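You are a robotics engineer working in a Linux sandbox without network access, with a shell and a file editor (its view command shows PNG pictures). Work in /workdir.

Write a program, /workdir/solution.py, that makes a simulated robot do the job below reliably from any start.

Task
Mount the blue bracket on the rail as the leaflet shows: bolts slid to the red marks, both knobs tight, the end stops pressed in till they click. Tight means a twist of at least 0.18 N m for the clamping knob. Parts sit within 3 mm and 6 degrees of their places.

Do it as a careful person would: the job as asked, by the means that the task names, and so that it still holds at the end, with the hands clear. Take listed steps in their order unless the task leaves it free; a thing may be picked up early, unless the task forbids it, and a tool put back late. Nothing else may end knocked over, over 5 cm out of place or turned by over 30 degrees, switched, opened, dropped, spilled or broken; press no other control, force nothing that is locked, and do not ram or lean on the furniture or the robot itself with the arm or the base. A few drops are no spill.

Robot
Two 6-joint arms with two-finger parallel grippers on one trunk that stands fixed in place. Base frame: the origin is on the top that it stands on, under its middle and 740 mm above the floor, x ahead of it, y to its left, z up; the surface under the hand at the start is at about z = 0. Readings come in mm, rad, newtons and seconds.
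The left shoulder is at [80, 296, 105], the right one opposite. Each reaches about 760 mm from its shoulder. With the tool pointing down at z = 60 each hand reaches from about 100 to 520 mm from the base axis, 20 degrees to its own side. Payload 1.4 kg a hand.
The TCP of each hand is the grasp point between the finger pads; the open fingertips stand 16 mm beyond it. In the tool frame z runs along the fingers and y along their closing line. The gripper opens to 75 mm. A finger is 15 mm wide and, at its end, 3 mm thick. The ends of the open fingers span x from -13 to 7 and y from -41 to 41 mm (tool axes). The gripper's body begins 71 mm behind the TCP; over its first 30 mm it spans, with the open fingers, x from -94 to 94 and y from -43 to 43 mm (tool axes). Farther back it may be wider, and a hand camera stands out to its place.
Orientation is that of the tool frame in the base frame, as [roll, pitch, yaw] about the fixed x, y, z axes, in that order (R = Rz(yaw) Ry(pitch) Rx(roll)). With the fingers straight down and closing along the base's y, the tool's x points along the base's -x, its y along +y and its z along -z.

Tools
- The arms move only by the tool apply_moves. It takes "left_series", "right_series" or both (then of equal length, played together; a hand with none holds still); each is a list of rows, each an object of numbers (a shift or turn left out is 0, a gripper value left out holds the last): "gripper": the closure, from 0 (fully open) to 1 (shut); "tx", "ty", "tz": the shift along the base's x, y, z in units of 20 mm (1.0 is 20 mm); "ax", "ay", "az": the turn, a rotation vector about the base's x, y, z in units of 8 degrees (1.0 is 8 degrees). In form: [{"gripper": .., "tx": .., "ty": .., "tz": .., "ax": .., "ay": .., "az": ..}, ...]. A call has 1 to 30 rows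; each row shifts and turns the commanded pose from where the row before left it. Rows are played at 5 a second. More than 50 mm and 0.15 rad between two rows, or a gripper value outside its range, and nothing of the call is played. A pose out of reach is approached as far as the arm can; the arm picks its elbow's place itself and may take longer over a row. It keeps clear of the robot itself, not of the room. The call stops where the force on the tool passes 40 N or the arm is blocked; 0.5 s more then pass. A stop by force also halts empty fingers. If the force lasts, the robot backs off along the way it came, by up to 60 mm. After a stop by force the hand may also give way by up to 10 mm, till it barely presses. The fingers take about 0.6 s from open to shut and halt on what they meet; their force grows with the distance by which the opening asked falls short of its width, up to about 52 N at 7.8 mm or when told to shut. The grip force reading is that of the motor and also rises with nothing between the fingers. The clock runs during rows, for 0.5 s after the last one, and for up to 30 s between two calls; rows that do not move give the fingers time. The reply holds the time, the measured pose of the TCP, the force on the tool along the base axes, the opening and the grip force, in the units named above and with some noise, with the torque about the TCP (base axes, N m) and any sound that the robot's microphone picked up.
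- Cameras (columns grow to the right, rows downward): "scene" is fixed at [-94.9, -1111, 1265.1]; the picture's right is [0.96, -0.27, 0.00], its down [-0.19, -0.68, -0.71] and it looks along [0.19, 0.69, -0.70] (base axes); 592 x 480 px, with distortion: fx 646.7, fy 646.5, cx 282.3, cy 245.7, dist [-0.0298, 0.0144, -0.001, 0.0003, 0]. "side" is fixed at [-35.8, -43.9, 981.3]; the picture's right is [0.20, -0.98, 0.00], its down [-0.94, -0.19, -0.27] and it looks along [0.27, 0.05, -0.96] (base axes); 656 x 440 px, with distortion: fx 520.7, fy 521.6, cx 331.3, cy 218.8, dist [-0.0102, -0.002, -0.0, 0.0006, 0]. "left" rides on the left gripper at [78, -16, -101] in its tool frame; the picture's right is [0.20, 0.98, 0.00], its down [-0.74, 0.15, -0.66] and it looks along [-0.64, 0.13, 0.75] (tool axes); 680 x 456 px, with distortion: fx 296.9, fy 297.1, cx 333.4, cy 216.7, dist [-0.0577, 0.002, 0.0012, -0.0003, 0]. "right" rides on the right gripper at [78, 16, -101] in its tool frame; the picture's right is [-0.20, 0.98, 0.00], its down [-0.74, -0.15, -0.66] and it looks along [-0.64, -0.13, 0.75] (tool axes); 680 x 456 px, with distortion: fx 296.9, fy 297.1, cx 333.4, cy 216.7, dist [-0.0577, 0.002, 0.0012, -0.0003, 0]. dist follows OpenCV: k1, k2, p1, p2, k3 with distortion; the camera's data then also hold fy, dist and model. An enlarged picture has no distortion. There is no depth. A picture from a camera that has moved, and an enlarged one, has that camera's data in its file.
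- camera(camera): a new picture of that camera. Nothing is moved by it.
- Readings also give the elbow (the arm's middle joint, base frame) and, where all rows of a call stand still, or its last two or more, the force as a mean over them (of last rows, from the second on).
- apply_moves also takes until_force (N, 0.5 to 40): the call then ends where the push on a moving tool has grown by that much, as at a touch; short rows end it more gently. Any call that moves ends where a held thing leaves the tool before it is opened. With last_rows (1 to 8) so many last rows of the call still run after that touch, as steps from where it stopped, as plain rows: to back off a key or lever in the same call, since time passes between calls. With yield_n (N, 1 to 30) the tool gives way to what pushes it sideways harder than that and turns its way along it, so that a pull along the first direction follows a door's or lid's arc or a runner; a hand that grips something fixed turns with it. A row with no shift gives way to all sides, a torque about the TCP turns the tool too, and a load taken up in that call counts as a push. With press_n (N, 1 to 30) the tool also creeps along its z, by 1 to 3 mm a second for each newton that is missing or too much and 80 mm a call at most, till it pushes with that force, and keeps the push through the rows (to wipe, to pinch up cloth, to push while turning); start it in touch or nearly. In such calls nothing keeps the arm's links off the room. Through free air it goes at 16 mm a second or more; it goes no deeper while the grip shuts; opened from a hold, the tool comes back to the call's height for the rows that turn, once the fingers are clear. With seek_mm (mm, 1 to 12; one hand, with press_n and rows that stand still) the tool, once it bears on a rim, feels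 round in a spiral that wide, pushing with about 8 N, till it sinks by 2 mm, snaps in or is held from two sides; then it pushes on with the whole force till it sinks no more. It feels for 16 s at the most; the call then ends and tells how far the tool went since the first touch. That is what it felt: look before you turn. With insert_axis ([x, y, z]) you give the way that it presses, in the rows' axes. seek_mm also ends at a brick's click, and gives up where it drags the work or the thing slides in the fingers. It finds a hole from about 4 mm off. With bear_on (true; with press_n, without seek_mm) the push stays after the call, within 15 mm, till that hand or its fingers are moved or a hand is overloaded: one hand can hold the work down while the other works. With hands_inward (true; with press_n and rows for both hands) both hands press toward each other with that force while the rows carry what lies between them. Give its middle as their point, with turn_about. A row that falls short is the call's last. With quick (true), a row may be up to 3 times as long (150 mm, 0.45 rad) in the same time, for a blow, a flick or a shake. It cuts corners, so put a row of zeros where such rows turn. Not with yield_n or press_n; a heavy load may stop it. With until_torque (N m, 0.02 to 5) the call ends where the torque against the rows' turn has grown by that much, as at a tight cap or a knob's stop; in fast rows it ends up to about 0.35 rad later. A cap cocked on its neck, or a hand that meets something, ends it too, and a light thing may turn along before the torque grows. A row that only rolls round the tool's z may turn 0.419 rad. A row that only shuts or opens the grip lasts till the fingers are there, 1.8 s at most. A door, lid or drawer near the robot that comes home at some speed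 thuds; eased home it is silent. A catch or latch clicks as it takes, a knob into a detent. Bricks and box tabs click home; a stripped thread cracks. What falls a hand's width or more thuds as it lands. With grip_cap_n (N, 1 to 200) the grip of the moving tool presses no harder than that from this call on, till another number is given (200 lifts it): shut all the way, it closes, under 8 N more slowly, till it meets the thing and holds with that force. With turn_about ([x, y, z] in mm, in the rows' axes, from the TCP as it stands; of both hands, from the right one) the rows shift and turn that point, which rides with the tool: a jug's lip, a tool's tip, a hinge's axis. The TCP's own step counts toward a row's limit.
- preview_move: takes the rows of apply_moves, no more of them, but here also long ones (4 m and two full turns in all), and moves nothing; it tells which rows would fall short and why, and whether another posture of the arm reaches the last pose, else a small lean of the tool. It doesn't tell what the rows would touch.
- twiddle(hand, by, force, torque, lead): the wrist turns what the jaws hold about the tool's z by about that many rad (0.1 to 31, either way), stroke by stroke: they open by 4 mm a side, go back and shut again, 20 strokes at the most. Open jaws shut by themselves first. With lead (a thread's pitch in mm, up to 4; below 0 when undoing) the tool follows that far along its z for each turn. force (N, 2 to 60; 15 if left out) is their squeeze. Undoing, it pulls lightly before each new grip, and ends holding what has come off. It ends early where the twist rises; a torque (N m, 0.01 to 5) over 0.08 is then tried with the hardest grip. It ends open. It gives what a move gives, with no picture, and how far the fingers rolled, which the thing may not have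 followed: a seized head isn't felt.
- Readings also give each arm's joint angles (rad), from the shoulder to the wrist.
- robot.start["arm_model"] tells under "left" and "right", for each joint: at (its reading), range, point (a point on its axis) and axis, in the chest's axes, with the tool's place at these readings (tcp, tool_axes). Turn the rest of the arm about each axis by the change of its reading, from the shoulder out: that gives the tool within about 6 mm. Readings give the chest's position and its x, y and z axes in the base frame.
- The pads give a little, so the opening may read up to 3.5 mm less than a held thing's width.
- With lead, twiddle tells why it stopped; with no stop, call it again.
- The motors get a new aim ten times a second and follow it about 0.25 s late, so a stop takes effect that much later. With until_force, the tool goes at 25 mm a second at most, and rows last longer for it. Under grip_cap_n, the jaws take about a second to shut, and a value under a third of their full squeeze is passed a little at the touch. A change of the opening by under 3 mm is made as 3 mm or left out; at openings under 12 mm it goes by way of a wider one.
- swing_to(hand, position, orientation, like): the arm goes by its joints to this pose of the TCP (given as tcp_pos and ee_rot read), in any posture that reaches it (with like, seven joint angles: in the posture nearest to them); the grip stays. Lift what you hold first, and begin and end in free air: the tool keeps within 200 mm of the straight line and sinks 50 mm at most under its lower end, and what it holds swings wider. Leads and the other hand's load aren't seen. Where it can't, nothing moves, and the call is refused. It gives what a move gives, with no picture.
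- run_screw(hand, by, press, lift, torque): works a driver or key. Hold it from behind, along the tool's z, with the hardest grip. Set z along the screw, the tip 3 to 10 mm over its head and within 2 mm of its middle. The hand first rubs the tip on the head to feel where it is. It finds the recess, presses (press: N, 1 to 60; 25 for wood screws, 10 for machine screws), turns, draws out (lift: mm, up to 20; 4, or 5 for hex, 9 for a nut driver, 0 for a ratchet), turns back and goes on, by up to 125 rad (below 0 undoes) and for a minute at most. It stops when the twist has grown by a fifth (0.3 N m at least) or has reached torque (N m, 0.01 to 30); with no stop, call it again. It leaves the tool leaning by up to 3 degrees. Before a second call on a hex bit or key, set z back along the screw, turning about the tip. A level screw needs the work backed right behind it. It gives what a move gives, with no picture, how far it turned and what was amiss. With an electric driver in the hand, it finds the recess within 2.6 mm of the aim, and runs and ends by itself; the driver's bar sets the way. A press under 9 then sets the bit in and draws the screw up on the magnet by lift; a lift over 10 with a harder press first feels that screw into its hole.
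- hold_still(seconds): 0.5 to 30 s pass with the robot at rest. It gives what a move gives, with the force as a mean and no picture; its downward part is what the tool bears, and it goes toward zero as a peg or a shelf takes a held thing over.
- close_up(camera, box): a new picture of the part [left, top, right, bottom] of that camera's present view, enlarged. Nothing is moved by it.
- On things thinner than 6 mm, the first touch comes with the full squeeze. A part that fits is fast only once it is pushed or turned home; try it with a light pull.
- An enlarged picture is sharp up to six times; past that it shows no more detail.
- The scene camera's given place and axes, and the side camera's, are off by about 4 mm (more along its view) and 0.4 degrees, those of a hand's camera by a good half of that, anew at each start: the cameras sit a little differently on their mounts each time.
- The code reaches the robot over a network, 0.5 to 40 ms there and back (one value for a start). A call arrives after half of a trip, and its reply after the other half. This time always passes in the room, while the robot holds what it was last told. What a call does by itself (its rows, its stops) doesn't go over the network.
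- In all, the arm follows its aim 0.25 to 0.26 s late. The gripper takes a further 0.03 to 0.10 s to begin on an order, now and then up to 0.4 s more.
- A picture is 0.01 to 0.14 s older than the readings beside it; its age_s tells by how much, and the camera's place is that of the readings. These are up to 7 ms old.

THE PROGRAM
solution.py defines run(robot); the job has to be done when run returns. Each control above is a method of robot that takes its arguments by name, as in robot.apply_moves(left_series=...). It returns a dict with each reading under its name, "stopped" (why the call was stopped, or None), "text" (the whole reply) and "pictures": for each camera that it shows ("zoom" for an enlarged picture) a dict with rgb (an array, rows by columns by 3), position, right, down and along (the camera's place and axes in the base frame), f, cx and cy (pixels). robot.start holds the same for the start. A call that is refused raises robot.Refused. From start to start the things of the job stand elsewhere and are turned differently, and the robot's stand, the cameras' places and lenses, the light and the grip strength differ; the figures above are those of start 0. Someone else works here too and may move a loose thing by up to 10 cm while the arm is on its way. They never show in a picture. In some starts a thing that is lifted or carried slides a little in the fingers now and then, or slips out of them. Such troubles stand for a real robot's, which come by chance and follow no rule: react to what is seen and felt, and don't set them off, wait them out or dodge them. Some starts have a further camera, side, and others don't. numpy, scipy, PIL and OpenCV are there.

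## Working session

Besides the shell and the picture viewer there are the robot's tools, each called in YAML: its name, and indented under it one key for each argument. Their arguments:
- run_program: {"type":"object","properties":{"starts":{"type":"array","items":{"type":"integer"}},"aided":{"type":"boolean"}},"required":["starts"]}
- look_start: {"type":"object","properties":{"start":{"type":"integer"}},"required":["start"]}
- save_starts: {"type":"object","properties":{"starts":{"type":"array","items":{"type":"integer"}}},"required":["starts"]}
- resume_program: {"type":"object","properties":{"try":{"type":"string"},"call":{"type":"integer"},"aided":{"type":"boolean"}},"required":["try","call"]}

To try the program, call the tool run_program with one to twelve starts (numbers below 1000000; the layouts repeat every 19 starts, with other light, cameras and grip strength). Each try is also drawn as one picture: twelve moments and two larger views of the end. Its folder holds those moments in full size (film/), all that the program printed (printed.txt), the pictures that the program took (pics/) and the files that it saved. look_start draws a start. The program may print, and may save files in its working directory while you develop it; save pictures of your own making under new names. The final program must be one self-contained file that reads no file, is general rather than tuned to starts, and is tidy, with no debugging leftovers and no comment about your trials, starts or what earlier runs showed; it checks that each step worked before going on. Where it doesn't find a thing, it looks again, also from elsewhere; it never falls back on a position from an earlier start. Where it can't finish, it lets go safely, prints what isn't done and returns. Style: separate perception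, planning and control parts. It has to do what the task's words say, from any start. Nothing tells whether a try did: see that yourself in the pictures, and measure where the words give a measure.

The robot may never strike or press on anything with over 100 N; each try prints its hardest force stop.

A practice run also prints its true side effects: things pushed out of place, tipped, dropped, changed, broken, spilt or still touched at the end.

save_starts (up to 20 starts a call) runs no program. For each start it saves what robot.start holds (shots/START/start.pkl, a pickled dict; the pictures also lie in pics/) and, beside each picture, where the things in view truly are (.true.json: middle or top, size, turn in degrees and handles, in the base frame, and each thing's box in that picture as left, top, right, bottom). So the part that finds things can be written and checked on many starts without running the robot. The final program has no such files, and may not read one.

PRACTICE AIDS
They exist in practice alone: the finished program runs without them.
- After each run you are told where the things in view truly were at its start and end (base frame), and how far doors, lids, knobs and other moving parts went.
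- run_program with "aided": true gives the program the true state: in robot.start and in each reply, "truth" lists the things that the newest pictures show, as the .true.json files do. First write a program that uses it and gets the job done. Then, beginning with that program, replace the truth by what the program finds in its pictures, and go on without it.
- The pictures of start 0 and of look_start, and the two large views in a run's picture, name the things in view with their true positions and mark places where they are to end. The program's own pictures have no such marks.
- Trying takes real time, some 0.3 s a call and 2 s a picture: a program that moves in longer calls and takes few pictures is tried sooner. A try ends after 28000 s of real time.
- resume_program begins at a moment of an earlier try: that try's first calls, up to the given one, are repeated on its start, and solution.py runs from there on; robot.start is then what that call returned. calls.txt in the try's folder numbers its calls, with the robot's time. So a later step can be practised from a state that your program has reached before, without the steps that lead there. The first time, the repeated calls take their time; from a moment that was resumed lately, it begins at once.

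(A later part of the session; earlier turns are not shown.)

```bash
cd /workdir && cat src/c_perception.py
```

```text
# =============================================================================
# PERCEPTION: colours, coarse search and exact fits of known shapes in pictures
# =============================================================================

CREASE = np.cos(50 * DEG)
SHAPE_ERROR = 0.12
HELD_SPREAD = (1.2, 0.5, 1.2, 0.012, 0.025, 0.05)
SLIPPED_SPREAD = (3, 1, 4, 0.04, 0.2, 0.15)
E = lambda k, d: float(__import__('os').environ.get(k, d))
FAINT = E('FAINT', 0.4)   # how much an edge counts that parts no colours


def chroma(image):
    """Warmth runs from blue over grey to wood; hue from gold over wood and brown to red."""
    red, green, blue = np.moveaxis(np.log(image + np.float32(8)), -1, 0)
    return red - blue, red - 2 * green + blue


def wood_chroma(picture):
    """The table's warmth, hue and brightness, from a picture whose upper half shows mostly the table."""
    image = picture["rgb"][:len(picture["rgb"]) // 2]
    warmth, hue = chroma(image)
    wooden = warmth > 0.7 * np.percentile(warmth, 75)
    return tuple(float(np.median(values[wooden])) for values in (warmth, hue, image.max(2)))


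def colour_evidence(image, wood):
    """For each colour, how likely each pixel is to show it."""
    warmth, hue = chroma(image)
    hue, level = hue - wood[1], image.max(2)
    maps = np.full((WOOD + 1, *level.shape), 0.5, np.float32)
    maps[RED] = expit((hue - 0.45) / 0.05) * expit((warmth - 0.2) / 0.05)
    maps[GOLD] = expit((-hue - 0.25) / 0.04) * expit((warmth - 0.2) / 0.05)
    maps[BLUE] = expit((-warmth - 0.25) / 0.05)
    grey = expit((0.55 * wood[0] - warmth) / 0.04) * (1 - maps[BLUE])
    maps[DARK] = grey * (0.4 + 0.6 * expit((110 - level) / 12))
    maps[METAL] = grey * expit((level - 75) / 10)
    wooden = np.clip(1 - grey - maps[RED] - maps[GOLD] - maps[BLUE], 0, 1)
    maps[DARK] += wooden * 0.6 * expit((0.4 - level / wood[2]) / 0.05)   # black gloss mirrors the wood
    maps[BROWN] = wooden * expit((hue - 0.09) / 0.025)
    maps[WOOD] = wooden
    return maps


def stated_pose(picture):
    axes = np.array([picture["right"], picture["down"], picture["along"]], float).T
    return pose(Rotation.from_matrix(axes).as_matrix(), picture["position"])


def sample(image, pixels, outside=None):
    pixels = pixels.astype(np.float32)
    border = cv2.BORDER_REPLICATE if outside is None else cv2.BORDER_CONSTANT
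    return cv2.remap(image, pixels[..., 0], pixels[..., 1], cv2.INTER_LINEAR, borderMode=border,
                     borderValue=outside or 0)


class Lens:
    """A camera's place and its projection."""

    def __init__(self, picture, camera_pose):
        self.pose, self.focal = camera_pose, float(picture["f"])
        self.middle = np.array([picture["cx"], picture["cy"]], float)
        self.size = np.array(picture["rgb"].shape[1::-1])

    @property
    def eye(self):
        return self.pose[:3, 3]

    def project(self, points):
        local = transform(inverse(self.pose), points)
        return local[..., :2] / np.maximum(local[..., 2:], 1) * self.focal + self.middle

    def rays(self, pixels):
        return unit(np.c_[(pixels - self.middle) / self.focal, np.ones(len(pixels))]) @ self.pose[:3, :3].T

    def on_level(self, pixels, height):
        rays = self.rays(pixels)
        return self.eye + rays * ((height - self.eye[2]) / np.minimum(rays[:, 2:], -1e-3))

    def shows(self, points, margin=4):
        pixels = self.project(points)
        ahead = (points - self.eye) @ self.pose[:3, 2] > 10
        return ahead & (pixels > margin).all(-1) & (pixels < self.size - margin).all(-1)


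class View(Lens):
    """A picture without distortion, with its colours and the bodies of the hand that took it."""

    def __init__(self, picture, camera_pose, wood, hand):
        super().__init__(picture, camera_pose)
        rgb, self.hand = np.ascontiguousarray(picture["rgb"]), hand
        if picture.get("dist") is not None:
            old, new = (np.array([[self.focal, 0, self.middle[0]], [0, fy, self.middle[1]], [0, 0, 1]])
                        for fy in (picture.get("fy", self.focal), self.focal))
            rgb = cv2.undistort(rgb, old, np.array(picture["dist"], float), None, new)
        self.image = cv2.GaussianBlur(rgb.astype(np.float32), (0, 0), 0.7)
        self.colours = colour_evidence(self.image, wood)

    def silhouette(self, bodies, height=-np.inf):
        """The colour that the solids which rise above a height give each pixel; later ones cover earlier ones."""
        canvas = np.zeros(self.size[::-1], np.uint8)
        for shape, T in bodies:
            for edges, colour in facets(shape, T, self.eye):
                corners = self.ahead(edges)
                if len(corners) and edges[..., 2].max() > height:
                    paint(canvas, self.project(corners), colour)
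        return canvas

    def ahead(self, edges):
        """The ends of the parts of these edges that lie before the camera."""
        depth = (edges - self.eye) @ self.pose[:3, 2] - 20
        cut = depth.prod(1) < 0
        share = depth[cut, :1] / (depth[cut, :1] - depth[cut, 1:])
        return np.vstack([edges[depth >= 0], edges[cut, 0] + share * (edges[cut, 1] - edges[cut, 0])])

    def hidden(self, others, colour=-1, height=-np.inf, margin=2):
        """Where a thing of this colour and at this height can't be told from the other bodies and the hand."""
        taller = (self.silhouette(others, height) > 0) | (self.silhouette(self.hand) > 0)
        return grown(taller | (self.silhouette(others) == colour), margin)


def grown(mask, margin):
    return cv2.dilate(mask.astype(np.uint8), np.ones((2 * margin + 1,) * 2)) > 0


def paint(canvas, pixels, value):
    hull = cv2.convexHull(np.int32(np.clip(pixels, -100000, 100000) * 16))
    cv2.fillConvexPoly(canvas, hull, int(value), shift=4)


def looks_grey(normals, rays):
    """Polished steel looks grey only where it mirrors what is above the table."""
    slope = (rays * normals).sum(-1)
    return (slope < 0) & (rays[..., 2] > 2 * slope * normals[..., 2])


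def facets(shape, T, eye):
    """The edges and colour of each solid, and after a polished one those of its faces that look grey."""
    for solid in shape.solids:
        edges = transform(T, solid.edges)
        yield edges, solid.colour
        if solid.colour == MIRROR:
            for plane in solid.planes:
                face = edges[(abs(solid.edges @ plane[:3] + plane[3]) < 1e-6).all(1)]
                if looks_grey(T[:3, :3] @ plane[:3], unit(face.mean((0, 1)) - eye)):
                    yield face, METAL


def cast(bodies, eye, rays):
    """The first hit of each ray: distance, normal, colour and the number of the body."""
    n = len(rays)
    depth, normal, colour, owner = np.full(n, np.inf), np.zeros((n, 3)), np.zeros(n, int), np.full(n, -1)
    for k, (shape, T) in enumerate(bodies):
        d, facing, c = shape.cast(transform(inverse(T), eye), rays @ T[:3, :3])
        first = d < depth
        depth[first], normal[first], colour[first], owner[first] = d[first], facing[first] @ T[:3, :3].T, c[first], k
    colour[(colour == MIRROR) & looks_grey(normal, rays)] = METAL
    return depth, normal, colour, owner


class Outline:
    """Points on the visible edges of a shape, and the picture's edges within reach of each."""

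    def __init__(self, shape, T, view, others, reach, spacing=4):
        self.view = view
        points, across = self.spread(shape, T, spacing)
        placed = transform(T, points)
        pixels, distance = view.project(placed), length(placed - view.eye)
        beside = view.rays(np.r_[pixels - 0.4 * across, pixels + 0.4 * across])
        depth, normal, colour, owner = (a.reshape(2, len(points), *a.shape[1:])
                                        for a in cast([(shape, T), *others, *view.hand], view.eye, beside))
        slack, own = 0.3 + 2.4 * distance / view.focal, owner == 0
        on_shape = (own & (abs(depth - distance) < slack)).any(0) | (own[0] != own[1])
        depth = np.minimum(depth, 1e6)
        marked = ((colour[0] != colour[1]) | ((normal[0] * normal[1]).sum(1) < CREASE)
                  | (abs(depth[0] - depth[1]) > 2 * slack + 1))
        use = on_shape & marked & (np.minimum(depth.max(0), (depth + 2.5 * own).min(0)) > distance - slack)
        self.points, self.pixels, self.across = points[use], pixels[use], across[use]
        colours = np.where(own | (colour[0] == colour[1]), colour, UNKNOWN)[:, use]
        self.plain = np.where((colours[0] == colours[1]) | (colours <= MIRROR).all(0), FAINT, 1)
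        self.offsets, self.weights = np.zeros((2, 0, 1))
        if use.any():
            self.match(colours, reach)

    def spread(self, shape, T, spacing):
        """Evenly spaced points on contours and creases, and the direction across each in the picture."""
        eye = transform(inverse(T), self.view.eye)
        facing = np.einsum("ekj,ej->ek", shape.edge_normals, eye - shape.edges[:, 0]) > 0
        crease = (shape.edge_normals[:, 0] * shape.edge_normals[:, 1]).sum(1) < CREASE
        contour = (facing[:, 0] != facing[:, 1]) & ~shape.edge_of_hole
        edges = shape.edges[contour | crease & (facing.any(1) | shape.edge_of_hole)]
        ends = self.view.project(transform(T, edges))
        run = ends[:, 1] - ends[:, 0]
        total = np.r_[0, np.cumsum(np.minimum(length(run), 1200))]
        at = np.arange(spacing / 2, total[-1], spacing)
        k = np.searchsorted(total, at) - 1
        share = (at - total[k]) / (total[k + 1] - total[k])
        points = edges[k, 0] + share[:, None] * (edges[k, 1] - edges[k, 0])
        shown = self.view.shows(transform(T, points))
        return points[shown], (unit(run[k])[:, ::-1] * (-1, 1))[shown]

    def match(self, colours, reach):
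        """Weigh the edges across each point by their contrast and by the colours on their sides."""
        steps = np.arange(-reach - 2, reach + 3)
        line = self.pixels[:, None] + steps[:, None] * self.across[:, None]
        along = 1.5 * self.across[:, None, ::-1] * (1, -1)
        profile = sum(sample(self.view.image, line + k * along) for k in (-1, 0, 1)) / 3
        slope = length(profile[:, 2:] - profile[:, :-2]) / 2
        before, here, after = slope[:, :-2], slope[:, 1:-1], slope[:, 2:]
        peak = (here >= before) & (here > after)
        self.offsets = steps[2:-2] + peak * 0.5 * (before - after) / np.minimum(before - 2 * here + after, -1e-6)
        contrast = (here / (length(profile[:, 2:-2]) + 60)) ** 2
        column, row = np.moveaxis(np.clip(np.rint(line), 0, self.view.size - 1).astype(int), -1, 0)
        evidence = self.view.colours[colours[..., None], row, column]
        rise = evidence[..., 4:] - evidence[..., :-4]
        fitting = np.where(self.plain[:, None] < 1, 0.7, np.clip(0.45 + rise[1] - rise[0], 0.1, 1))
        self.weights = peak * fitting * contrast / (contrast + 0.05 ** 2)

    def pull(self, T, pivot, blur):
        """Per point: how far the nearby edges lie, how well they show, and its motion per twist."""
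        placed, view = transform(T, self.points), self.view
        gaps = self.offsets - ((view.project(placed) - self.pixels) * self.across).sum(1)[:, None]
        near = self.weights * np.exp(-0.5 * (gaps / blur) ** 2)
        total = near.sum(1)
        local = transform(inverse(view.pose), placed)
        gain = np.c_[self.across, -(self.across * local[:, :2]).sum(1) / local[:, 2]] * view.focal / local[:, 2:]
        gain = gain @ view.pose[:3, :3].T
        return ((near * gaps).sum(1) / np.maximum(total, 1e-9), total / (total + 0.15) * np.sqrt(near.max(1)),
                np.c_[gain, np.cross(placed - pivot, gain)])


@dataclass
class Sighting:
    pose: np.ndarray
    support: float        # the share of its outline that lies on edges of the picture
    strain: float         # how far it is from where it was expected, in squared spreads
    colouring: float = 0  # how much better its colour fits inside it than around it
    shown: float = 0      # the share of it that nothing hides

    @property
    def score(self):
        return self.support + 0.4 * self.colouring - 0.005 * min(self.strain, 16)


def best_of(sightings):
    return max(sightings, key=lambda sighting: sighting.score)


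def fit(shape, T, views, others, spread, frame=None, reaches=(12, 6, 3)):
    """Move a shape from T until its edges lie on the pictures' edges.

    The six spreads say how far it may be off, along and about the axes of the frame. Its distance
    from the camera is judged by its size, which is trusted only as far as the shape is exact.
    """
    start = frame = pose(p=transform(T, shape.centre)) if frame is None else frame
    in_frame, axes = inverse(frame) @ T, np.kron(np.eye(2), frame[:3, :3])
    doubt = np.r_[transform(T, shape.centre) - views[0].eye, 0, 0, 0] * SHAPE_ERROR / shape.radius
    stiffness = np.linalg.inv(axes @ np.diag(np.square(spread)) @ axes.T + np.outer(doubt, doubt))
    for reach in reaches:
        outlines = [Outline(shape, frame @ in_frame, view, others, reach) for view in views]
        if sum(len(outline.points) for outline in outlines) < 12:
            return Sighting(T, 0.0, 0.0)
        for blur in np.array([0.5, 0.5, 0.4, 0.4, 0.3, 0.3]) * reach:
            gap, weight, motion = map(np.concatenate,
                                      zip(*[o.pull(frame @ in_frame, frame[:3, 3], blur) for o in outlines]))
            weighted = motion.T * weight / (6 * blur ** 2)
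            frame = nudged(frame, np.linalg.solve(weighted @ motion + stiffness,
                                                  weighted @ gap + stiffness @ difference(start, frame)))
    off, plain = difference(start, frame), np.concatenate([outline.plain for outline in outlines])
    frame = nudged(frame, doubt * (doubt @ stiffness @ off))
    return Sighting(frame @ in_frame, float(np.average(weight, weights=plain)), float(off @ stiffness @ off))


def colouring(kind, T, view, hidden):
    """The evidence for a thing's colours inside its silhouette less that around it, and the share of it that shows."""
    painted = view.silhouette([(kind.shape, T)])
    band = max(3, int(3 * view.focal / length(T[:3, 3] - view.eye)))
    inside, around = (painted > MIRROR) & ~hidden, grown(painted, band) & (painted == 0) & ~hidden
    if inside.sum() < 20:
        return 0.0, 0.0
    own = view.colours[(painted[inside], *np.nonzero(inside))].mean()
    beside = view.colours[kind.colour][around].mean() if around.any() else 0
    return float(own - beside), float(1 - hidden[painted > 0].mean())


def edge_directions(image, faint):
    """Two maps that hold the doubled angle of the edge at each pixel, as a vector as long as the edge is clear."""
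    image = cv2.GaussianBlur(np.float32(image), (0, 0), 1.0)
    down, right = np.gradient(np.atleast_3d(image), axis=(0, 1))
    xx, yy, xy = ((a * b).sum(2) for a, b in ((right, right), (down, down), (right, down)))
    return [xx_yy / (xx + yy + faint ** 2) for xx_yy in (xx - yy, 2 * xy)]


def coarse_poses(kind, views, hidden, seed, radius):
    """Match a thing's colours and edges on a level plane: for each rest, matches and poses, the best first.

    The seed is a point of the top that the thing lies on, within the radius of its middle.
    """
    shape, eye = kind.shape, views[0].eye
    colours = sorted({kind.colour} | {solid.colour for solid in shape.solids} - {MIRROR})
    step, level = shape.radius / 30, seed[2] + (shape.centre[2] - shape.low[2])
    half, reach = 45, int(radius / step) + 1
    ticks = np.arange(-half - reach, half + reach + 1) * step
    plane = np.dstack([*np.meshgrid(ticks + seed[0], ticks + seed[1]), np.full((len(ticks),) * 2, level)])
    maps = seen = 0
    for view, covered in zip(views, hidden):
        pixels = view.project(plane)
        shown = sample(np.float32(~covered), pixels, 0)
        edges = edge_directions(np.log(sample(view.image, pixels) + 20), 0.06)
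        maps = maps + shown * np.array([sample(view.colours[colour], pixels) - 0.4 for colour in colours] + edges)
        seen = seen + shown
    maps = maps / np.maximum(seen, 1)
    for rest in kind.rests:
        found, span = [], 2 * np.pi / (kind.folds if rest[1] % 180 == 0 else 1)
        for yaw in np.arange(0, span - 1e-6, min(10 * DEG, 7 / shape.radius)):
            T, canvas = kind.resting(rest, yaw, seed), np.zeros((2 * half + 1,) * 2, np.uint8)
            for edges, colour in facets(shape, T, eye):
                rays = edges.reshape(-1, 3) - eye
                shadow = eye + rays * (level - eye[2]) / np.minimum(rays[:, 2:], -1)
                paint(canvas, (shadow - seed)[:, :2] / step + half, colour)
            rim = edge_directions(np.dstack([canvas > UNKNOWN, canvas > MIRROR]), 0.3)
            templates = np.float32([canvas == colour for colour in colours] + [2 * part for part in rim])
            match = sum(cv2.matchTemplate(*pair, cv2.TM_CCORR) for pair in zip(maps, templates))
            _, best, _, at = cv2.minMaxLoc(match)
            found.append((best, moved(T, np.r_[(np.array(at) - reach) * step, 0])))
        yield sorted(found, key=lambda pair: -pair[0])


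def pose_gap(kind, A, B):
    """How far the corners of a thing are apart between two poses, its symmetry aside."""
    corners = kind.shape.corners
    return length(transform(A @ kind.alike(), corners) - transform(B, corners)).max(1).min()


def nearest_alike(kind, T, like):
    """Of the poses that look the same as T, the one turned most like another."""
    alike = T @ kind.alike()
    return alike[(alike[:, :3, :3] * like[:3, :3]).sum((1, 2)).argmax()]


def locate(kind, views, others, seed, radius, spread, tries=3, reach=2.5):
    """The best sighting of a thing that lies in any of its ways within a radius of the seed."""
    def from_pose(T):
        found = sight(kind, T, views, others, spread, reach=reach, hidden=hidden[0])
        core = transform(found.pose, 0.7 * kind.shape.corners + 0.3 * kind.shape.centre)
        found.support *= min(1, found.shown / 0.6) * (room(core, 0, others, -np.inf) > -1.5)
        return found

    hidden = [view.hidden(others, kind.colour, seed[2] + 9) for view in views]
    ranked, starts = list(coarse_poses(kind, views, hidden, seed, radius)), []
    least = 0.7 * max(poses[0][0] for poses in ranked)
    for poses in ranked:
        own = []
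        for match, T in poses:
            if match > least and len(own) < tries and all(pose_gap(kind, T, B) > kind.shape.radius / 12 for B in own):
                own.append(T)
        starts += own
    if not starts:
        return Sighting(np.eye(4), 0.0, 0.0)
    best = best_of(map(from_pose, starts))
    again = best_of(from_pose(best.pose @ twin) for twin in (np.eye(4), *kind.twins))
    again.strain += best.strain
    return best_of([best, again])


def settled(kind, found, view, others):
    """The sighting with the part put square on the nearest top, unless it is seen to lean.

    A misfit in height is shared between the two things in doubt: the part's distance and the camera's height.
    """
    T, centre = found.pose, transform(found.pose, kind.shape.centre)
    ups = np.vstack([kind.alike()[:, :3, :3] @ turn(axis, tilt * DEG)[2, :3] for axis, tilt in kind.rests])
    up = ups[(ups @ T[2, :3]).argmax()]
    T = pose(aligning(T[:3, :3] @ up, Z) @ T[:3, :3])
    T = moved(T, centre - transform(T, kind.shape.centre))
    top = min(kind.heights, key=lambda height: abs(height - Thing(kind, T).bottom))
    if abs(top - Thing(kind, T).bottom) > 8 or angle_between(up, found.pose[2, :3]) > 15 * DEG:
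        return found
    square, ray = sight(kind, T, [view], others, (3, 3, 3, 0.008, 0.008, 0.1), reach=1.5), unit(centre - view.eye)
    best = square if square.support > found.support - 0.06 else found
    best.pose = moved(best.pose, ray * ray[2] / (ray[2] ** 2 + 0.25) * (top - Thing(kind, best.pose).bottom))
    return best


def sight(kind, T, views, others, spread, frame=None, reach=2.5, hidden=None):
    """Fit a thing whose edges lie within a reach (in mm) of those at T, and judge the fit."""
    view = views[0]
    scale = view.focal / length(transform(T, kind.shape.centre) - view.eye)
    finest = max(3, 0.8 * scale)
    widest = max(1.5 * finest, reach * scale)
    reaches = np.rint(np.geomspace(widest, finest, 2 + int(np.log2(widest / finest)))).astype(int)
    found = fit(kind.shape, T, views, others, spread, frame, reaches)
    if hidden is None:
        hidden = view.hidden(others, kind.colour, transform(T, kind.shape.centre)[2])
    found.colouring, found.shown = colouring(kind, found.pose, view, hidden)
    return found


def in_fingers(kind, T, view, others, pads):
    """The sighting of a part that is held at T, unless it is clearly seen to have slid or swung between the pads."""
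    found = sight(kind, T, [view], others, HELD_SPREAD, pads)
    if found.support > 0.45 and found.strain < 6:
        return found
    slides = [shift(x, 0, z) @ turn(Y, tilt) for (x, z), tilt in itertools.product(
        ((0, 0), (0, 5), (0, -5), (4, 0), (-4, 0)), (-0.25, 0, 0.25))]
    slid = best_of(sight(kind, pads @ slide @ inverse(pads) @ T, [view], others, SLIPPED_SPREAD, pads, 4)
                   for slide in slides)
    again = sight(kind, slid.pose, [view], others, HELD_SPREAD, pads)
    clearly = 0.03 + 0.01 * pose_gap(kind, again.pose, found.pose)
    return again if again.score > found.score + clearly and again.support > found.support + clearly / 2 else found


def patches(kind, view, hidden, level, least=0.1):
    """The places on a level plane of patches that have a thing's colour and about its size."""
    mask = ((view.colours[kind.colour] > 0.5) & ~hidden).astype(np.uint8)
    mask = cv2.morphologyEx(mask, cv2.MORPH_CLOSE, np.ones((3, 3)))
    _, _, stats, middles = cv2.connectedComponentsWithStats(mask)
    if len(stats) < 2:
        return np.zeros((0, 3))
    places = view.on_level(middles[1:], level)
    depth = (places - view.eye) @ view.pose[:3, 2]
    full = np.prod(np.sort(kind.shape.high - kind.shape.low)[1:])
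    share = stats[1:, cv2.CC_STAT_AREA] * (depth / view.focal) ** 2 / full
    order = np.argsort(abs(np.log(share / 0.7)))
    return places[order][((share > least) & (share < 3))[order]]
```

```bash
cd /workdir && cat src/d_planning.py
```

```text
# =============================================================================
# PLANNING: kinematics, clearance, viewpoints, paths, grasps and transfers
# =============================================================================

DOWN = turn(Y, np.pi)          # the tool pointing down, its camera towards the robot
PAD = np.array([-1.0, 0, 0])   # the middle of the fingertips in the tool's x
JOINT_MARGIN = 0.07
WRIST = np.arange(6) >= 3
STIFFNESS = np.where(WRIST, 12500.0, 80000.0)   # of the joints, in N mm per rad
HARDEST_PUSH = 30.0
RAISE = 40.0                   # how far the hand comes down to a thing and goes up from it
SPARE_OPENING = 12.0
TURNING_OPENING = 37.5         # of the fingers as they go back round a knob
CELL = 10.0
CELLS = np.dstack(np.meshgrid(np.arange(0, 560, CELL), np.arange(-660, 660, CELL), [0.0], indexing="ij"))


class Trouble(Exception):
    """Something can't be done, or didn't go as planned."""


class Chain:
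    """An arm's kinematics: a turning base, three parallel joints, then wrist yaw and roll."""

    def __init__(self, start, side):
        model = start["arm_model"][side]
        used = [k for k, axis in enumerate(model["axis"]) if any(axis)]
        chest = pose(np.array(start["chest axes"], float).T, start["chest position"])
        self.at, self.limits = np.array(model["at"])[used], np.array(model["range"])[used]
        self.points = transform(chest, np.array(model["point"])[used])
        self.axes = unit(np.array(model["axis"])[used] @ chest[:3, :3].T)
        self.home = chest @ pose(Rotation.from_matrix(np.array(model["tool_axes"]).T).as_matrix(), model["tcp"])
        self.wrist = self.points[5] + self.axes[5] * ((self.points[4] - self.points[5]) @ self.axes[5])

    def corrected(self, stand, flange):
        """This chain with its stand and its tool moved a little."""
        chain = copy.copy(self)
        chain.points, chain.wrist = transform(stand, self.points), transform(stand, self.wrist)
        chain.axes, chain.home = self.axes @ stand[:3, :3].T, stand @ self.home @ flange
        return chain

    def forward(self, q, joints=6):
        """The tool's pose; for fewer joints, the motion that these give to the rest of the arm."""
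        T = np.eye(4)
        for k in range(joints):
            T = T @ turn(self.axes[k], q[..., k] - self.at[k], self.points[k])
        return T @ self.home if joints == 6 else T

    def inverse(self, T):
        """The joint angles with the elbow up; NaN where the pose is too far."""
        (up, pitch, _, _, yaw, roll), (base, shoulder, elbow, hinge, _, _) = self.axes, self.points
        motion = T @ inverse(self.home)
        swing = angle_about(up, self.wrist - base, transform(motion, self.wrist) - base)
        motion = turn(up, -swing, base) @ motion
        R = motion[..., :3, :3]
        aside = (np.arcsin(np.clip(R @ roll @ pitch, -1, 1)) - np.arcsin(roll @ pitch)) * np.sign(
            np.cross(yaw, roll) @ pitch)
        dip = angle_about(pitch, roll, R @ roll)
        rolled = angle_about(roll, pitch, (turn(yaw, -aside) @ turn(pitch, -dip))[..., :3, :3] @ R @ pitch)
        span = transform(motion, self.wrist) - transform(turn(pitch, dip), self.wrist - hinge) - shoulder
        upper, fore = elbow - shoulder, hinge - elbow
        cosine = (length(span) ** 2 - upper @ upper - fore @ fore) / (2 * length(upper) * length(fore))
        bend = np.arccos(np.where(abs(cosine) < 1, cosine, np.nan)) - angle_about(pitch, upper, fore)
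        lean = angle_about(pitch, upper + transform(turn(pitch, bend), fore), span)
        return wrapped(self.at + np.stack([swing, lean, bend, dip - lean - bend, aside, rolled], -1))


def finger_points():
    """Points over the surface of the finger on the +y side, densest at the tip."""
    points = []
    for z in (16, 14.5, 11, 7, 3, -2.3, -8, -14, -20, -28, -35, -42, -48, -57, -70):
        x0, x1, y0, y1 = (np.interp(-z, -FINGER_CUTS[:, 0], FINGER_CUTS[:, k]) for k in range(1, 5))
        points.append(grid(np.linspace(x0, x1, 2 + int((x1 - x0) / (6 + (16 - z) / 5))), (y0, y1), (z,)))
    return np.vstack(points)


FINGER_POINTS = finger_points()
HAND_BALLS = np.vstack([
    grid(np.linspace(-88, 2, 6), (-37, 0, 37), (-79,), (8,)),
    [(-44, 0, -110, 34), (-44, 0, -140, 34), (-44, 0, -170, 48), (10, 0, -122, 12), (45, 0, -118, 18)]])


def both_fingers(opening):
    half = np.asarray(opening)[..., None, None] / 2
    return np.concatenate([(FINGER_POINTS + half * Y) * (1, s, 1) for s in SIDES], -2)


class ArmModel:
    """What the planner knows of an arm.

    The robot reads and commands poses by the nominal chain. The planner works with the
    calibrated chain and with true joint angles, which are the readings plus offsets.
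    """

    def __init__(self, chain, mount):
        self.nominal, self.chain, self.mount, self.offsets = chain, chain, mount, np.zeros(6)
        self.reading = chain.at

    @property
    def joints(self):
        return self.reading + self.offsets

    @property
    def tool(self):
        return self.chain.forward(self.joints)

    @property
    def base(self):
        return self.chain.points[0] * (1, 1, 0)

    def leeway(self, q):
        """How far the joints are from their ends, truly or as read; negative or NaN when out of reach."""
        low, high = self.chain.limits.T + (np.maximum(self.offsets, 0), np.minimum(self.offsets, 0))
        return np.minimum(np.minimum(q - low, high - q).min(-1), q[..., 2] - 0.3) - JOINT_MARGIN

    def clearance(self, q, opening, bodies, floor=-500.0, load=None, table=0.0):
        """The least gap between the arm and the bodies; the fingertips may come close to the floor."""
        tool = self.chain.forward(q)
        fingers = transform(tool, both_fingers(np.broadcast_to(opening, q.shape[:-1])))
        allowance = 0.03 * (FINGERTIP - np.tile(FINGER_POINTS[:, 2], 2))
        tips = allowance < 0.3
        fingers[..., tips, 2] = np.maximum(fingers[..., tips, 2], np.asarray(floor)[..., None] + 5)
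        balls = np.vstack([HAND_BALLS, np.r_[self.mount[:3, 3] - 12 * self.mount[:3, 2], 18]])
        if load is not None:
            balls = np.vstack([balls, np.c_[load, np.zeros(len(load))]])
        forearm = np.linspace(self.chain.points[2], self.chain.points[3], 5)[2:]
        points = [fingers, transform(tool, balls[:, :3]), transform(self.chain.forward(q, 3), forearm)]
        return room(np.concatenate(points, -2), np.r_[allowance, balls[:, 3] + 3, np.full(3, 50)], bodies, table)

    def effort(self, tools, opening, bodies, floor=-500.0, least=1.0):
        """A cost for each tool pose: high near joint ends and obstacles, infinite where it can't be taken."""
        q = self.chain.inverse(tools)
        leeway, cost = self.leeway(q), np.full(tools.shape[:-2], np.inf)
        ok = leeway > 0
        if ok.any():
            opening, floor = (np.broadcast_to(a, ok.shape)[ok] for a in (opening, floor))
            gap = self.clearance(q[ok], opening, bodies, floor)
            cost[ok] = np.where(gap > least, 8 / (1 + np.maximum(gap, 0)) + 0.1 / (0.05 + leeway[ok]), np.inf)
        return cost

    def levers(self, q):
        """How fast the fingertips sink as each joint turns."""
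        tips = transform(self.chain.forward(q + 0.001 * np.eye(7, 6)), FINGERTIP * Z)
        return (tips[6, 2] - tips[:6, 2]) / 0.001

    def post_as_read(self):
        """The robot keeps clear of its post by its readings, so the post seems to stand there too."""
        tool = moved(turn(Z, heading(-self.base)) @ DOWN, (110, 0, 75))
        return POST.shape, tool @ inverse(self.nominal.forward(self.chain.inverse(tool) - self.offsets))

    def ready(self, bearing):
        """A raised, drawn-in posture that faces the given way."""
        q = np.r_[0, -0.15, 1.55, 1.35, np.pi / 2, 0]
        swing = wrapped(bearing - heading(self.chain.wrist - self.base)) * self.chain.axes[0, 2]
        return q + np.r_[self.chain.at[0] + swing, np.zeros(5)]

    def line(self, A, B, step):
        """Joint angles along the straight way of the tool from A to B."""
        twist = difference(B, A)
        rows = int(max(length(twist[:3]), 150 * length(twist[3:])) / step) + 1
        return self.chain.inverse(nudged(A, np.linspace(0, 1, rows + 1)[1:, None] * twist))

    def path(self, start, goal, opening, bodies, load=None):
        """The corners of a clear way between two postures, or None."""
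        far = length((self.chain.forward(start) - self.chain.forward(goal))[:3, 3]) > 50

        def lifts(q):
            drawn_in = np.r_[q[0], self.ready(0)[1:5], q[5]]
            raised = [q - (0, angle, 0, 0, 0, 0) for angle in (0, 0.12, 0.3)]
            return [r for r in raised if not far or self.chain.forward(r)[2, 3] > 100] + [drawn_in]

        wanted = min(15, self.clearance(np.array([start, goal]), opening, bodies, load=load).min() - 1)
        ways = [np.array([start, a, b, goal]) for a in lifts(start) for b in lifts(goal)]
        for way in sorted(ways, key=lambda way: length(np.diff(way, axis=0)).sum()):
            dense = np.vstack([np.linspace(a, b, 2 + int(abs(b - a).max() / 0.03)) for a, b in zip(way, way[1:])])
            if self.clearance(dense, opening, bodies, load=load).min() >= wanted:
                return way
        return None

    def viewpoints(self, target, distance, opening, bodies, screens, least):
        """Postures, best first, from which the camera sees a point clear of the fingers."""
        yaw, pitch, roll = grid(np.arange(0, 360, 15), (-15, 0, 15, 30), (-25, 0, 25)).T * DEG
        tools = turn(Z, yaw) @ DOWN @ turn(Y, pitch) @ turn(X, roll)
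        ray = unit(np.array([0, 0, 85]) - self.mount[:3, 3])
        tools = moved(tools, target - transform(tools, self.mount[:3, 3] + distance * ray))
        q, slant = self.chain.inverse(tools), angle_between(tools[:, :3, :3] @ ray, -Z)
        cost = self.effort(tools, opening, bodies, least=least) + 4 * slant ** 2 + 0.5 * length(q - self.joints)
        for k in np.argsort(cost)[:np.isfinite(cost).sum()]:
            eye = transform(tools[k], self.mount[:3, 3])
            if cast(screens, eye, unit(target - eye)[None])[0][0] > distance - 25:
                yield q[k]


def far_apart(postures, start, count):
    """Some of the postures that differ as much as can be, in a short order from the start."""
    chosen, way = [start], [start]
    for _ in range(min(count, len(postures))):
        gaps = length((postures[:, None] - chosen) * (1.5, 2, 2, 2, 2, 0.6)).min(1)
        chosen.append(postures[gaps.argmax()])
    del chosen[0]
    while chosen:
        way.append(chosen.pop(length(np.array(chosen) - way[-1]).argmin()))
    return way[1:]


class Scene:
    """What is known of the table: the rail, the parts on it, loose parts and everything else."""

    def __init__(self, arms):
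        self.fixed = [Thing(POST, np.eye(4))] + [Thing(FOOT, pose(p=arm.base)) for arm in arms]
        self.leaflet = self.rail = None
        self.boards, self.loose = [], []
        self.bare = np.zeros(CELLS.shape[:2], bool)
        self.mounted = {}   # (kind, end): pose in the rail's frame

    def on_rail(self, rail=None, skip=()):
        rail = self.rail if rail is None else rail
        return [(kind.shape, rail @ T) for (kind, end), T in self.mounted.items() if (kind, end) not in skip]

    def standing(self, skip=()):
        """Every body on the table; `skip` names loose things, boards or (kind, end) pairs to leave out."""
        things = self.fixed + self.boards + self.loose + ([self.leaflet] if self.leaflet else [])
        rail = [] if self.rail is None else [(RAIL.shape, self.rail)] + self.on_rail(skip=skip)
        return [thing.body for thing in things if thing not in skip] + rail

    def obstacles(self, arm, skip=()):
        """Until the leaflet has been seen, the far side of the table counts as taken."""
        unseen = [] if self.leaflet else [(LEAFLET.shape, shift(390, y) @ turn(Z, -np.pi / 2)) for y in (-200, 200)]
        return self.standing(skip) + unseen + [arm.post_as_read()]

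    def add(self, part):
        """Note a loose part; one that seems sunk into a board has been seen too low."""
        foot = part.centre * (1, 1, 0) + BOARD_TOP / 2 * Z
        if any(board.kind.shape.distance(transform(inverse(board.pose), foot[None]))[0] < -4 for board in self.boards):
            part.pose = moved(part.pose, max(BOARD_TOP - part.bottom, 0) * Z)
        self.loose.append(part)

    def adopt(self, part):
        """Count a loose part as mounted if it already sits on the rail in its own way; tells whether it does."""
        kind, T = part.kind, inverse(self.rail) @ part.pose
        end = 0 if kind is BRACKET else int(np.sign(T[0, 3]))
        T = nearest_alike(kind, T, place_of(kind, end))
        off, along = abs(difference(T, place_of(kind, end))), {BOLT: SLOT_END - MARK + 3, STOP: 12}.get(kind, 6)
        if (kind, end) in self.mounted or (off > (along, 3, 10 if kind is KNOB else 4, 0.15, 0.15, 0.3)).any():
            return False
        self.mounted[kind, end] = flattened(T) @ shift(z=T[2, 3])
        self.loose.remove(part)
        return True

    def level(self, place):
        """The height of the highest part of the rail, or of what is on it, close to a place."""
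        rays = unit(np.c_[grid((-8, 0, 8), (-8, 0, 8)), np.full(9, -1000.0)])
        depth = cast([(RAIL.shape, self.rail)] + self.on_rail(), np.r_[place[:2], 1000.0], rays)[0]
        return max(1000 - np.median(depth), 0.0)


class Grasps:
    """The ways to take a part, its symmetry aside, as tool poses in the part's frame."""

    STEP = 7.5

    def __init__(self, kind, *families):
        """Each family: the point pinched, turns about z, width, depth past that point, greatest lean."""
        rows = [(point, yaw, width, depth, lean) for point, yaws, width, depth, most in families
                for yaw in yaws for lean in np.arange(-most, most + 1, self.STEP)]
        points, yaws, widths, depths, leans = (np.array(column, float) for column in zip(*rows))
        pads = PAD + (FINGERTIP - depths)[:, None] * Z
        tools = pose(p=points) @ turn(Z, yaws * DEG) @ turn(Y, leans * DEG) @ DOWN @ pose(p=-pads)
        fits = np.array([kind.shape.distance(transform(tool, both_fingers(width + 2))).min() > 0
                         for tool, width in zip(tools, widths)])
        self.tools, self.widths, self.depths = tools[fits], widths[fits], depths[fits]
        alike = (yaws[:, None] == yaws) & (widths[:, None] == widths)
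        self.lean_gap = np.where(alike, abs(leans[:, None] - leans), np.inf)[fits][:, fits]


GRASPS = {
    BOLT: Grasps(BOLT, ((0, 0, 25.5), range(0, 180, 30), 10, 6, 120)),
    BRACKET: Grasps(BRACKET, ((0, 29, 32), (0, 180), 5, 9, 15)),
    WASHER: Grasps(WASHER, ((0, 0, 2), (0,), 24, 4, 0)),
    KNOB: Grasps(KNOB, ((0, 0, 18), (0,), 31, 5.5, 180)),
    STOP: Grasps(STOP, ((0, 0, 8), (0,), 32, 5, 180), ((0, 0, 8), (90,), 14, 5, 180))}
TURNING_GRASP = Grasps(KNOB, ((0, 0, 18), (0,), 31, 3, 0)).tools[0]


def place_of(kind, end):
    """Where a part belongs, in the rail's frame."""
    if kind is BRACKET:
        return shift(z=RAIL_TOP)
    if kind is STOP:
        return shift(end * STOP_PLACE, 0, RAIL_TOP)
    height = {BOLT: SLOT_FLOOR, WASHER: RAIL_TOP + PLATE, KNOB: RAIL_TOP + PLATE + WASHER_HEIGHT}[kind]
    return shift(end * MARK, 0, height)


def route_of(kind, end):
    """Poses, in the rail's frame, that a part passes on the way to its place."""
    place = place_of(kind, end)
    if kind is BOLT:
        return np.array([shift(end * x, 0, SLOT_FLOOR + z) for x, z in
                         ((LANDING, 30), (LANDING, 0), (SLOT_END, 0), (65, 0), (MARK, 0), (MARK, 30))])
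    return pose(p=np.outer((40, 20, 4.5 if kind is WASHER else 0), Z)) @ place


def route_costs(arm, kind, route, grasps, widths, bodies):
    """For each symmetric turn of the part and each grasp: the cost of taking it along a route."""
    tools = route[:, None, None] @ kind.alike()[:, None] @ grasps
    lean = angle_between(tools[0, ..., :3, 2], -Z)
    cost, ok = np.full(lean.shape, np.inf), lean < 24 * DEG
    openings = np.broadcast_to(widths, ok.shape)[ok] + 8
    efforts = arm.effort(tools[:, ok], openings, bodies, least=0.0)
    cost[ok] = efforts.max(0) + 25 * lean[ok] ** 2
    return cost


def pick_costs(arm, kind, T, floor, bodies):
    """For each grasp of a part that lies on a floor: the cost and the tool's pose."""
    grasps = GRASPS[kind]
    tools = T @ kind.alike()[:, None] @ grasps.tools
    lean, skew = angle_between(tools[..., :3, 2], -Z), abs(tools[..., 2, 1])
    corners = FINGER_POINTS[FINGER_POINTS[:, 2] > 10]
    lowest = transform(tools, corners * (1, 0, 1))[..., 2].min(-1) - skew * (grasps.widths + SPARE_OPENING) / 2
    back = np.maximum(floor + 0.6 - lowest, 0) / np.maximum(np.cos(lean), 0.1)
    tools = tools @ pose(p=-back[..., None] * Z)
    ok = (lean < 54 * DEG) & (skew < 0.3) & (grasps.depths - back > 1.2)
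    cost = np.where(ok, 2 * lean ** 2 + 25 * skew ** 2 + 0.3 * back, np.inf)
    for lift, spare, share in ((0, SPARE_OPENING, 1), (RAISE, SPARE_OPENING, 0.3), (15, SPARE_OPENING, 0), (0, 0, 0)):
        ok = np.isfinite(cost)
        openings = np.broadcast_to(grasps.widths, ok.shape)[ok] + spare
        effort = arm.effort(moved(tools[ok], lift * Z), openings, bodies, floor)
        cost[ok] += np.where(np.isfinite(effort), share * np.minimum(effort, 99), np.inf)
    best, each = cost.argmin(0), np.arange(cost.shape[1])
    return cost[best, each], tools[best, each]


def plan_stroke(arm, place, grasp, bodies):
    """The cost and the first and last angle of the best clockwise turn about a place's z in a grasp."""
    angles = -np.arange(72) * 10 * DEG
    q = arm.chain.inverse(place @ turn(Z, angles) @ grasp)
    free = (arm.leeway(q) > 0) & (abs(np.diff(q, axis=0, append=q[-1:])).max(1) < 0.5)
    gap = np.full(len(q), -np.inf)
    gap[free] = arm.clearance(q[free], TURNING_OPENING, bodies)
    runs = [(18 / span + np.interp(gap[k:k + span + 1].min(), (-0.5, 0.5, 2, 4), (99, 6, 1.2, 0)),
             angles[[k, k + span]]) for span in range(3, 16) for k in range(36)]
    return min(runs, key=lambda run: run[0])


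def plan_turning(scene, arms, end):
    """The arm that is best placed to turn a knob, and the first and last angle of its strokes."""
    place = scene.rail @ place_of(KNOB, end)
    plans = [plan_stroke(arm, place, TURNING_GRASP, scene.obstacles(arm, [(KNOB, end)])) for arm in arms]
    best = np.argmin([cost for cost, _ in plans])
    return arms[best], plans[best][1]


def plan_presses(scene, arms, end):
    """Arms and tool poses in an end stop's frame, best first, to press it in with the shut fingertips.

    A soft arm pushes by a command far past the touch, and that command too has to clear the robot's post.
    """
    yaw, pitch, roll = grid(np.arange(0, 360, 15), (-12, 0, 12), (-12, 0, 12)).T * DEG
    place = scene.rail @ place_of(STOP, end)
    tools = shift(z=STOP.shape.high[2]) @ turn(Z, yaw) @ DOWN @ turn(Y, pitch) @ turn(X, roll) @ shift(z=-FINGERTIP)
    plans = []
    for arm in arms:
        bodies = scene.obstacles(arm, [(STOP, end)])
        cost = sum(arm.effort(place @ shift(z=z) @ tools, 0, bodies, least=4) for z in (0, RAISE))
        for k in np.flatnonzero(np.isfinite(cost)):
            q = arm.chain.inverse(place @ tools[k])
            command = q + HARDEST_PUSH * arm.levers(q) / STIFFNESS
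            gap = arm.clearance(command, 0, [arm.post_as_read()], table=-500)
            if arm.leeway(command) > 0:
                plans.append((cost[k] + 25 * (pitch[k] ** 2 + roll[k] ** 2) + 0.3 * max(25 - gap, 0), arm, tools[k]))
    return [plan[1:] for plan in sorted(plans, key=lambda plan: plan[0])]


def plan_slide(scene, arms, kind, end):
    """An arm, a grasp and its width with which to slide a part on the rail to its place."""
    grasps, T = GRASPS[kind], scene.mounted[kind, end]
    route = scene.rail @ np.array([moved(T, RAISE * Z), T, place_of(kind, end)])
    costs = np.array([route_costs(arm, kind, route, grasps.tools, grasps.widths + 4, scene.obstacles(arm, [(kind, end)]))
                      for arm in arms])
    a, fold, g = np.unravel_index(costs.argmin(), costs.shape)
    if not np.isfinite(costs.min()):
        raise Trouble(f"no way to slide the {kind.name}")
    return arms[a], kind.alike()[fold] @ grasps.tools[g], grasps.widths[g]


@dataclass
class Transfer:
    arm: ArmModel
    grasp: np.ndarray      # the tool's pose in the part's frame
    width: float
    cost: float
    end: int = 0           # the end of the rail that the part goes to
    relay: np.ndarray = None   # or the tool's pose where it is set down to be taken anew


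def free_spots(scene, arms, part, count=2):
    """Roomy places of bare table for a part: some for each arm, some that both reach."""
    spots = CELLS[scene.bare] + 5 * Z
    bodies = scene.obstacles(arms[0], [part])
    gap = np.min([shape.distance(transform(inverse(T), spots)) for shape, T in bodies], 0)
    unseen = cv2.distanceTransform(np.pad(scene.bare, 1).astype(np.uint8), cv2.DIST_L2, 3)[1:-1, 1:-1]
    gap = np.minimum(gap, CELL * unseen[scene.bare] + 15) - part.kind.shape.radius
    strain = [np.maximum(abs(length(spots - arm.base) - 300) - 50, 0) for arm in arms]
    chosen = []
    for awkward in (*strain, np.max(strain, 0)):
        worth = np.where(gap > 8, np.minimum(gap, 70) - 0.4 * awkward - 0.03 * length(spots - part.centre), -np.inf)
        for _ in range(count):
            for spot in chosen:
                worth[length(spots - spot) < 70] = -np.inf
            if len(spots) and np.isfinite(worth.max()):
                chosen.append(spots[worth.argmax()] * (1, 1, 0))
    return chosen


def resting_poses(scene, arms, part):
    kind = part.kind
    return [kind.resting(rest, yaw, spot) for spot in free_spots(scene, arms, part) for rest in kind.rests[:kind.firm]
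            for yaw in np.arange(0, 360 / (1 if rest[1] else kind.folds), 30) * DEG]


def plan_set_down(scene, arms, arm):
    """The tool's pose in which an arm can leave the part that it holds on the bare table."""
    held = arm.held
    states = np.array(resting_poses(scene, arms, Thing(held.kind, arm.tool @ held.pose))).reshape(-1, 1, 4, 4)
    tools = (states @ held.kind.alike() @ inverse(held.pose)).reshape(-1, 4, 4)
    cost = 8 * angle_between(tools[:, :3, 2], -Z) ** 2
    for lift in (3, RAISE):
        cost += arm.effort(moved(tools, lift * Z), arm.opening + SPARE_OPENING, scene.obstacles(arm), 0.0)
    if not np.isfinite(cost).any():
        raise Trouble(f"no place to set the {held.kind.name} down")
    return tools[cost.argmin()]


def plan_transfer(scene, arms, part, ends, biases=()):
    """The next move of a part: straight to the rail if it can go there, else to a better pose.

    `biases` pairs earlier transfers with an extra cost for grasps like theirs.
    """
    kind, grasps = part.kind, GRASPS[part.kind]
    bodies = [scene.obstacles(arm, [part]) for arm in arms]
    T = moved(part.pose, max(part.floor - part.bottom, 0) * Z)
    pick, tools = map(np.array, zip(*[pick_costs(arm, kind, T, part.floor, b) for arm, b in zip(arms, bodies)]))
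    for earlier, extra in biases:
        a = arms.index(earlier.arm)
        turned = np.trace((T @ earlier.grasp)[:3, :3].T @ tools[a, :, :3, :3], axis1=-2, axis2=-1)
        pick[a] += extra * (turned > (2.9 if extra > 0 else 2.99))
    goal = np.array([[route_costs(arm, kind, scene.rail @ route_of(kind, end), grasps.tools, grasps.widths, b).min(0)
                      for arm, b in zip(arms, bodies)] for end in ends])
    total, onward = pick + goal.min(0), None
    if not total.min() < 12 and np.isfinite(pick).any():
        onward, relays = relay_costs(scene, arms, part, bodies, goal.min(0))
        total = pick + np.minimum(goal.min(0), onward)
    a, g = np.unravel_index(total.argmin(), total.shape)
    if not np.isfinite(total[a, g]):
        raise Trouble(f"no way to take the {kind.name}")
    transfer = Transfer(arms[a], inverse(T) @ tools[a, g], grasps.widths[g], total[a, g])
    if onward is not None and onward[a, g] < goal[:, a, g].min():
        transfer.relay = relays[a, g]
    else:
        transfer.end = ends[goal[:, a, g].argmin()]
    return transfer


def relay_costs(scene, arms, part, bodies, goal):
    """For each arm and grasp: the cost to the rail by way of the table, and where to set the part down.

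    A part may be set down a little tilted, since it settles by itself.
    """
    kind, grasps = part.kind, GRASPS[part.kind]
    states = resting_poses(scene, arms, part)
    if not states:
        return np.full(goal.shape, np.inf), None
    found = [[pick_costs(arm, kind, T, 0.0, b) for T in states] for arm, b in zip(arms, bodies)]
    pick, tools = (np.array([[pair[k] for pair in row] for row in found]) for k in (0, 1))
    tilted = np.where(grasps.lean_gap <= 2 * grasps.STEP, (grasps.lean_gap / 6) ** 2, np.inf)
    like = np.array([[(row + tilted).argmin(1) for row in rows] for rows in pick])
    put = np.take_along_axis(pick, like, 2) + tilted[np.arange(len(tilted)), like] + 5
    onward = np.full(goal.shape, np.inf)
    for _ in range(4):
        remaining = (pick + np.minimum(goal, onward)[:, None]).min((0, 2))
        via = put + remaining[:, None]
        onward = via.min(1)
    arm, grasp = np.indices(goal.shape)
    state = via.argmin(1)
    return onward, tools[arm, state, like[arm, state, grasp]]
```

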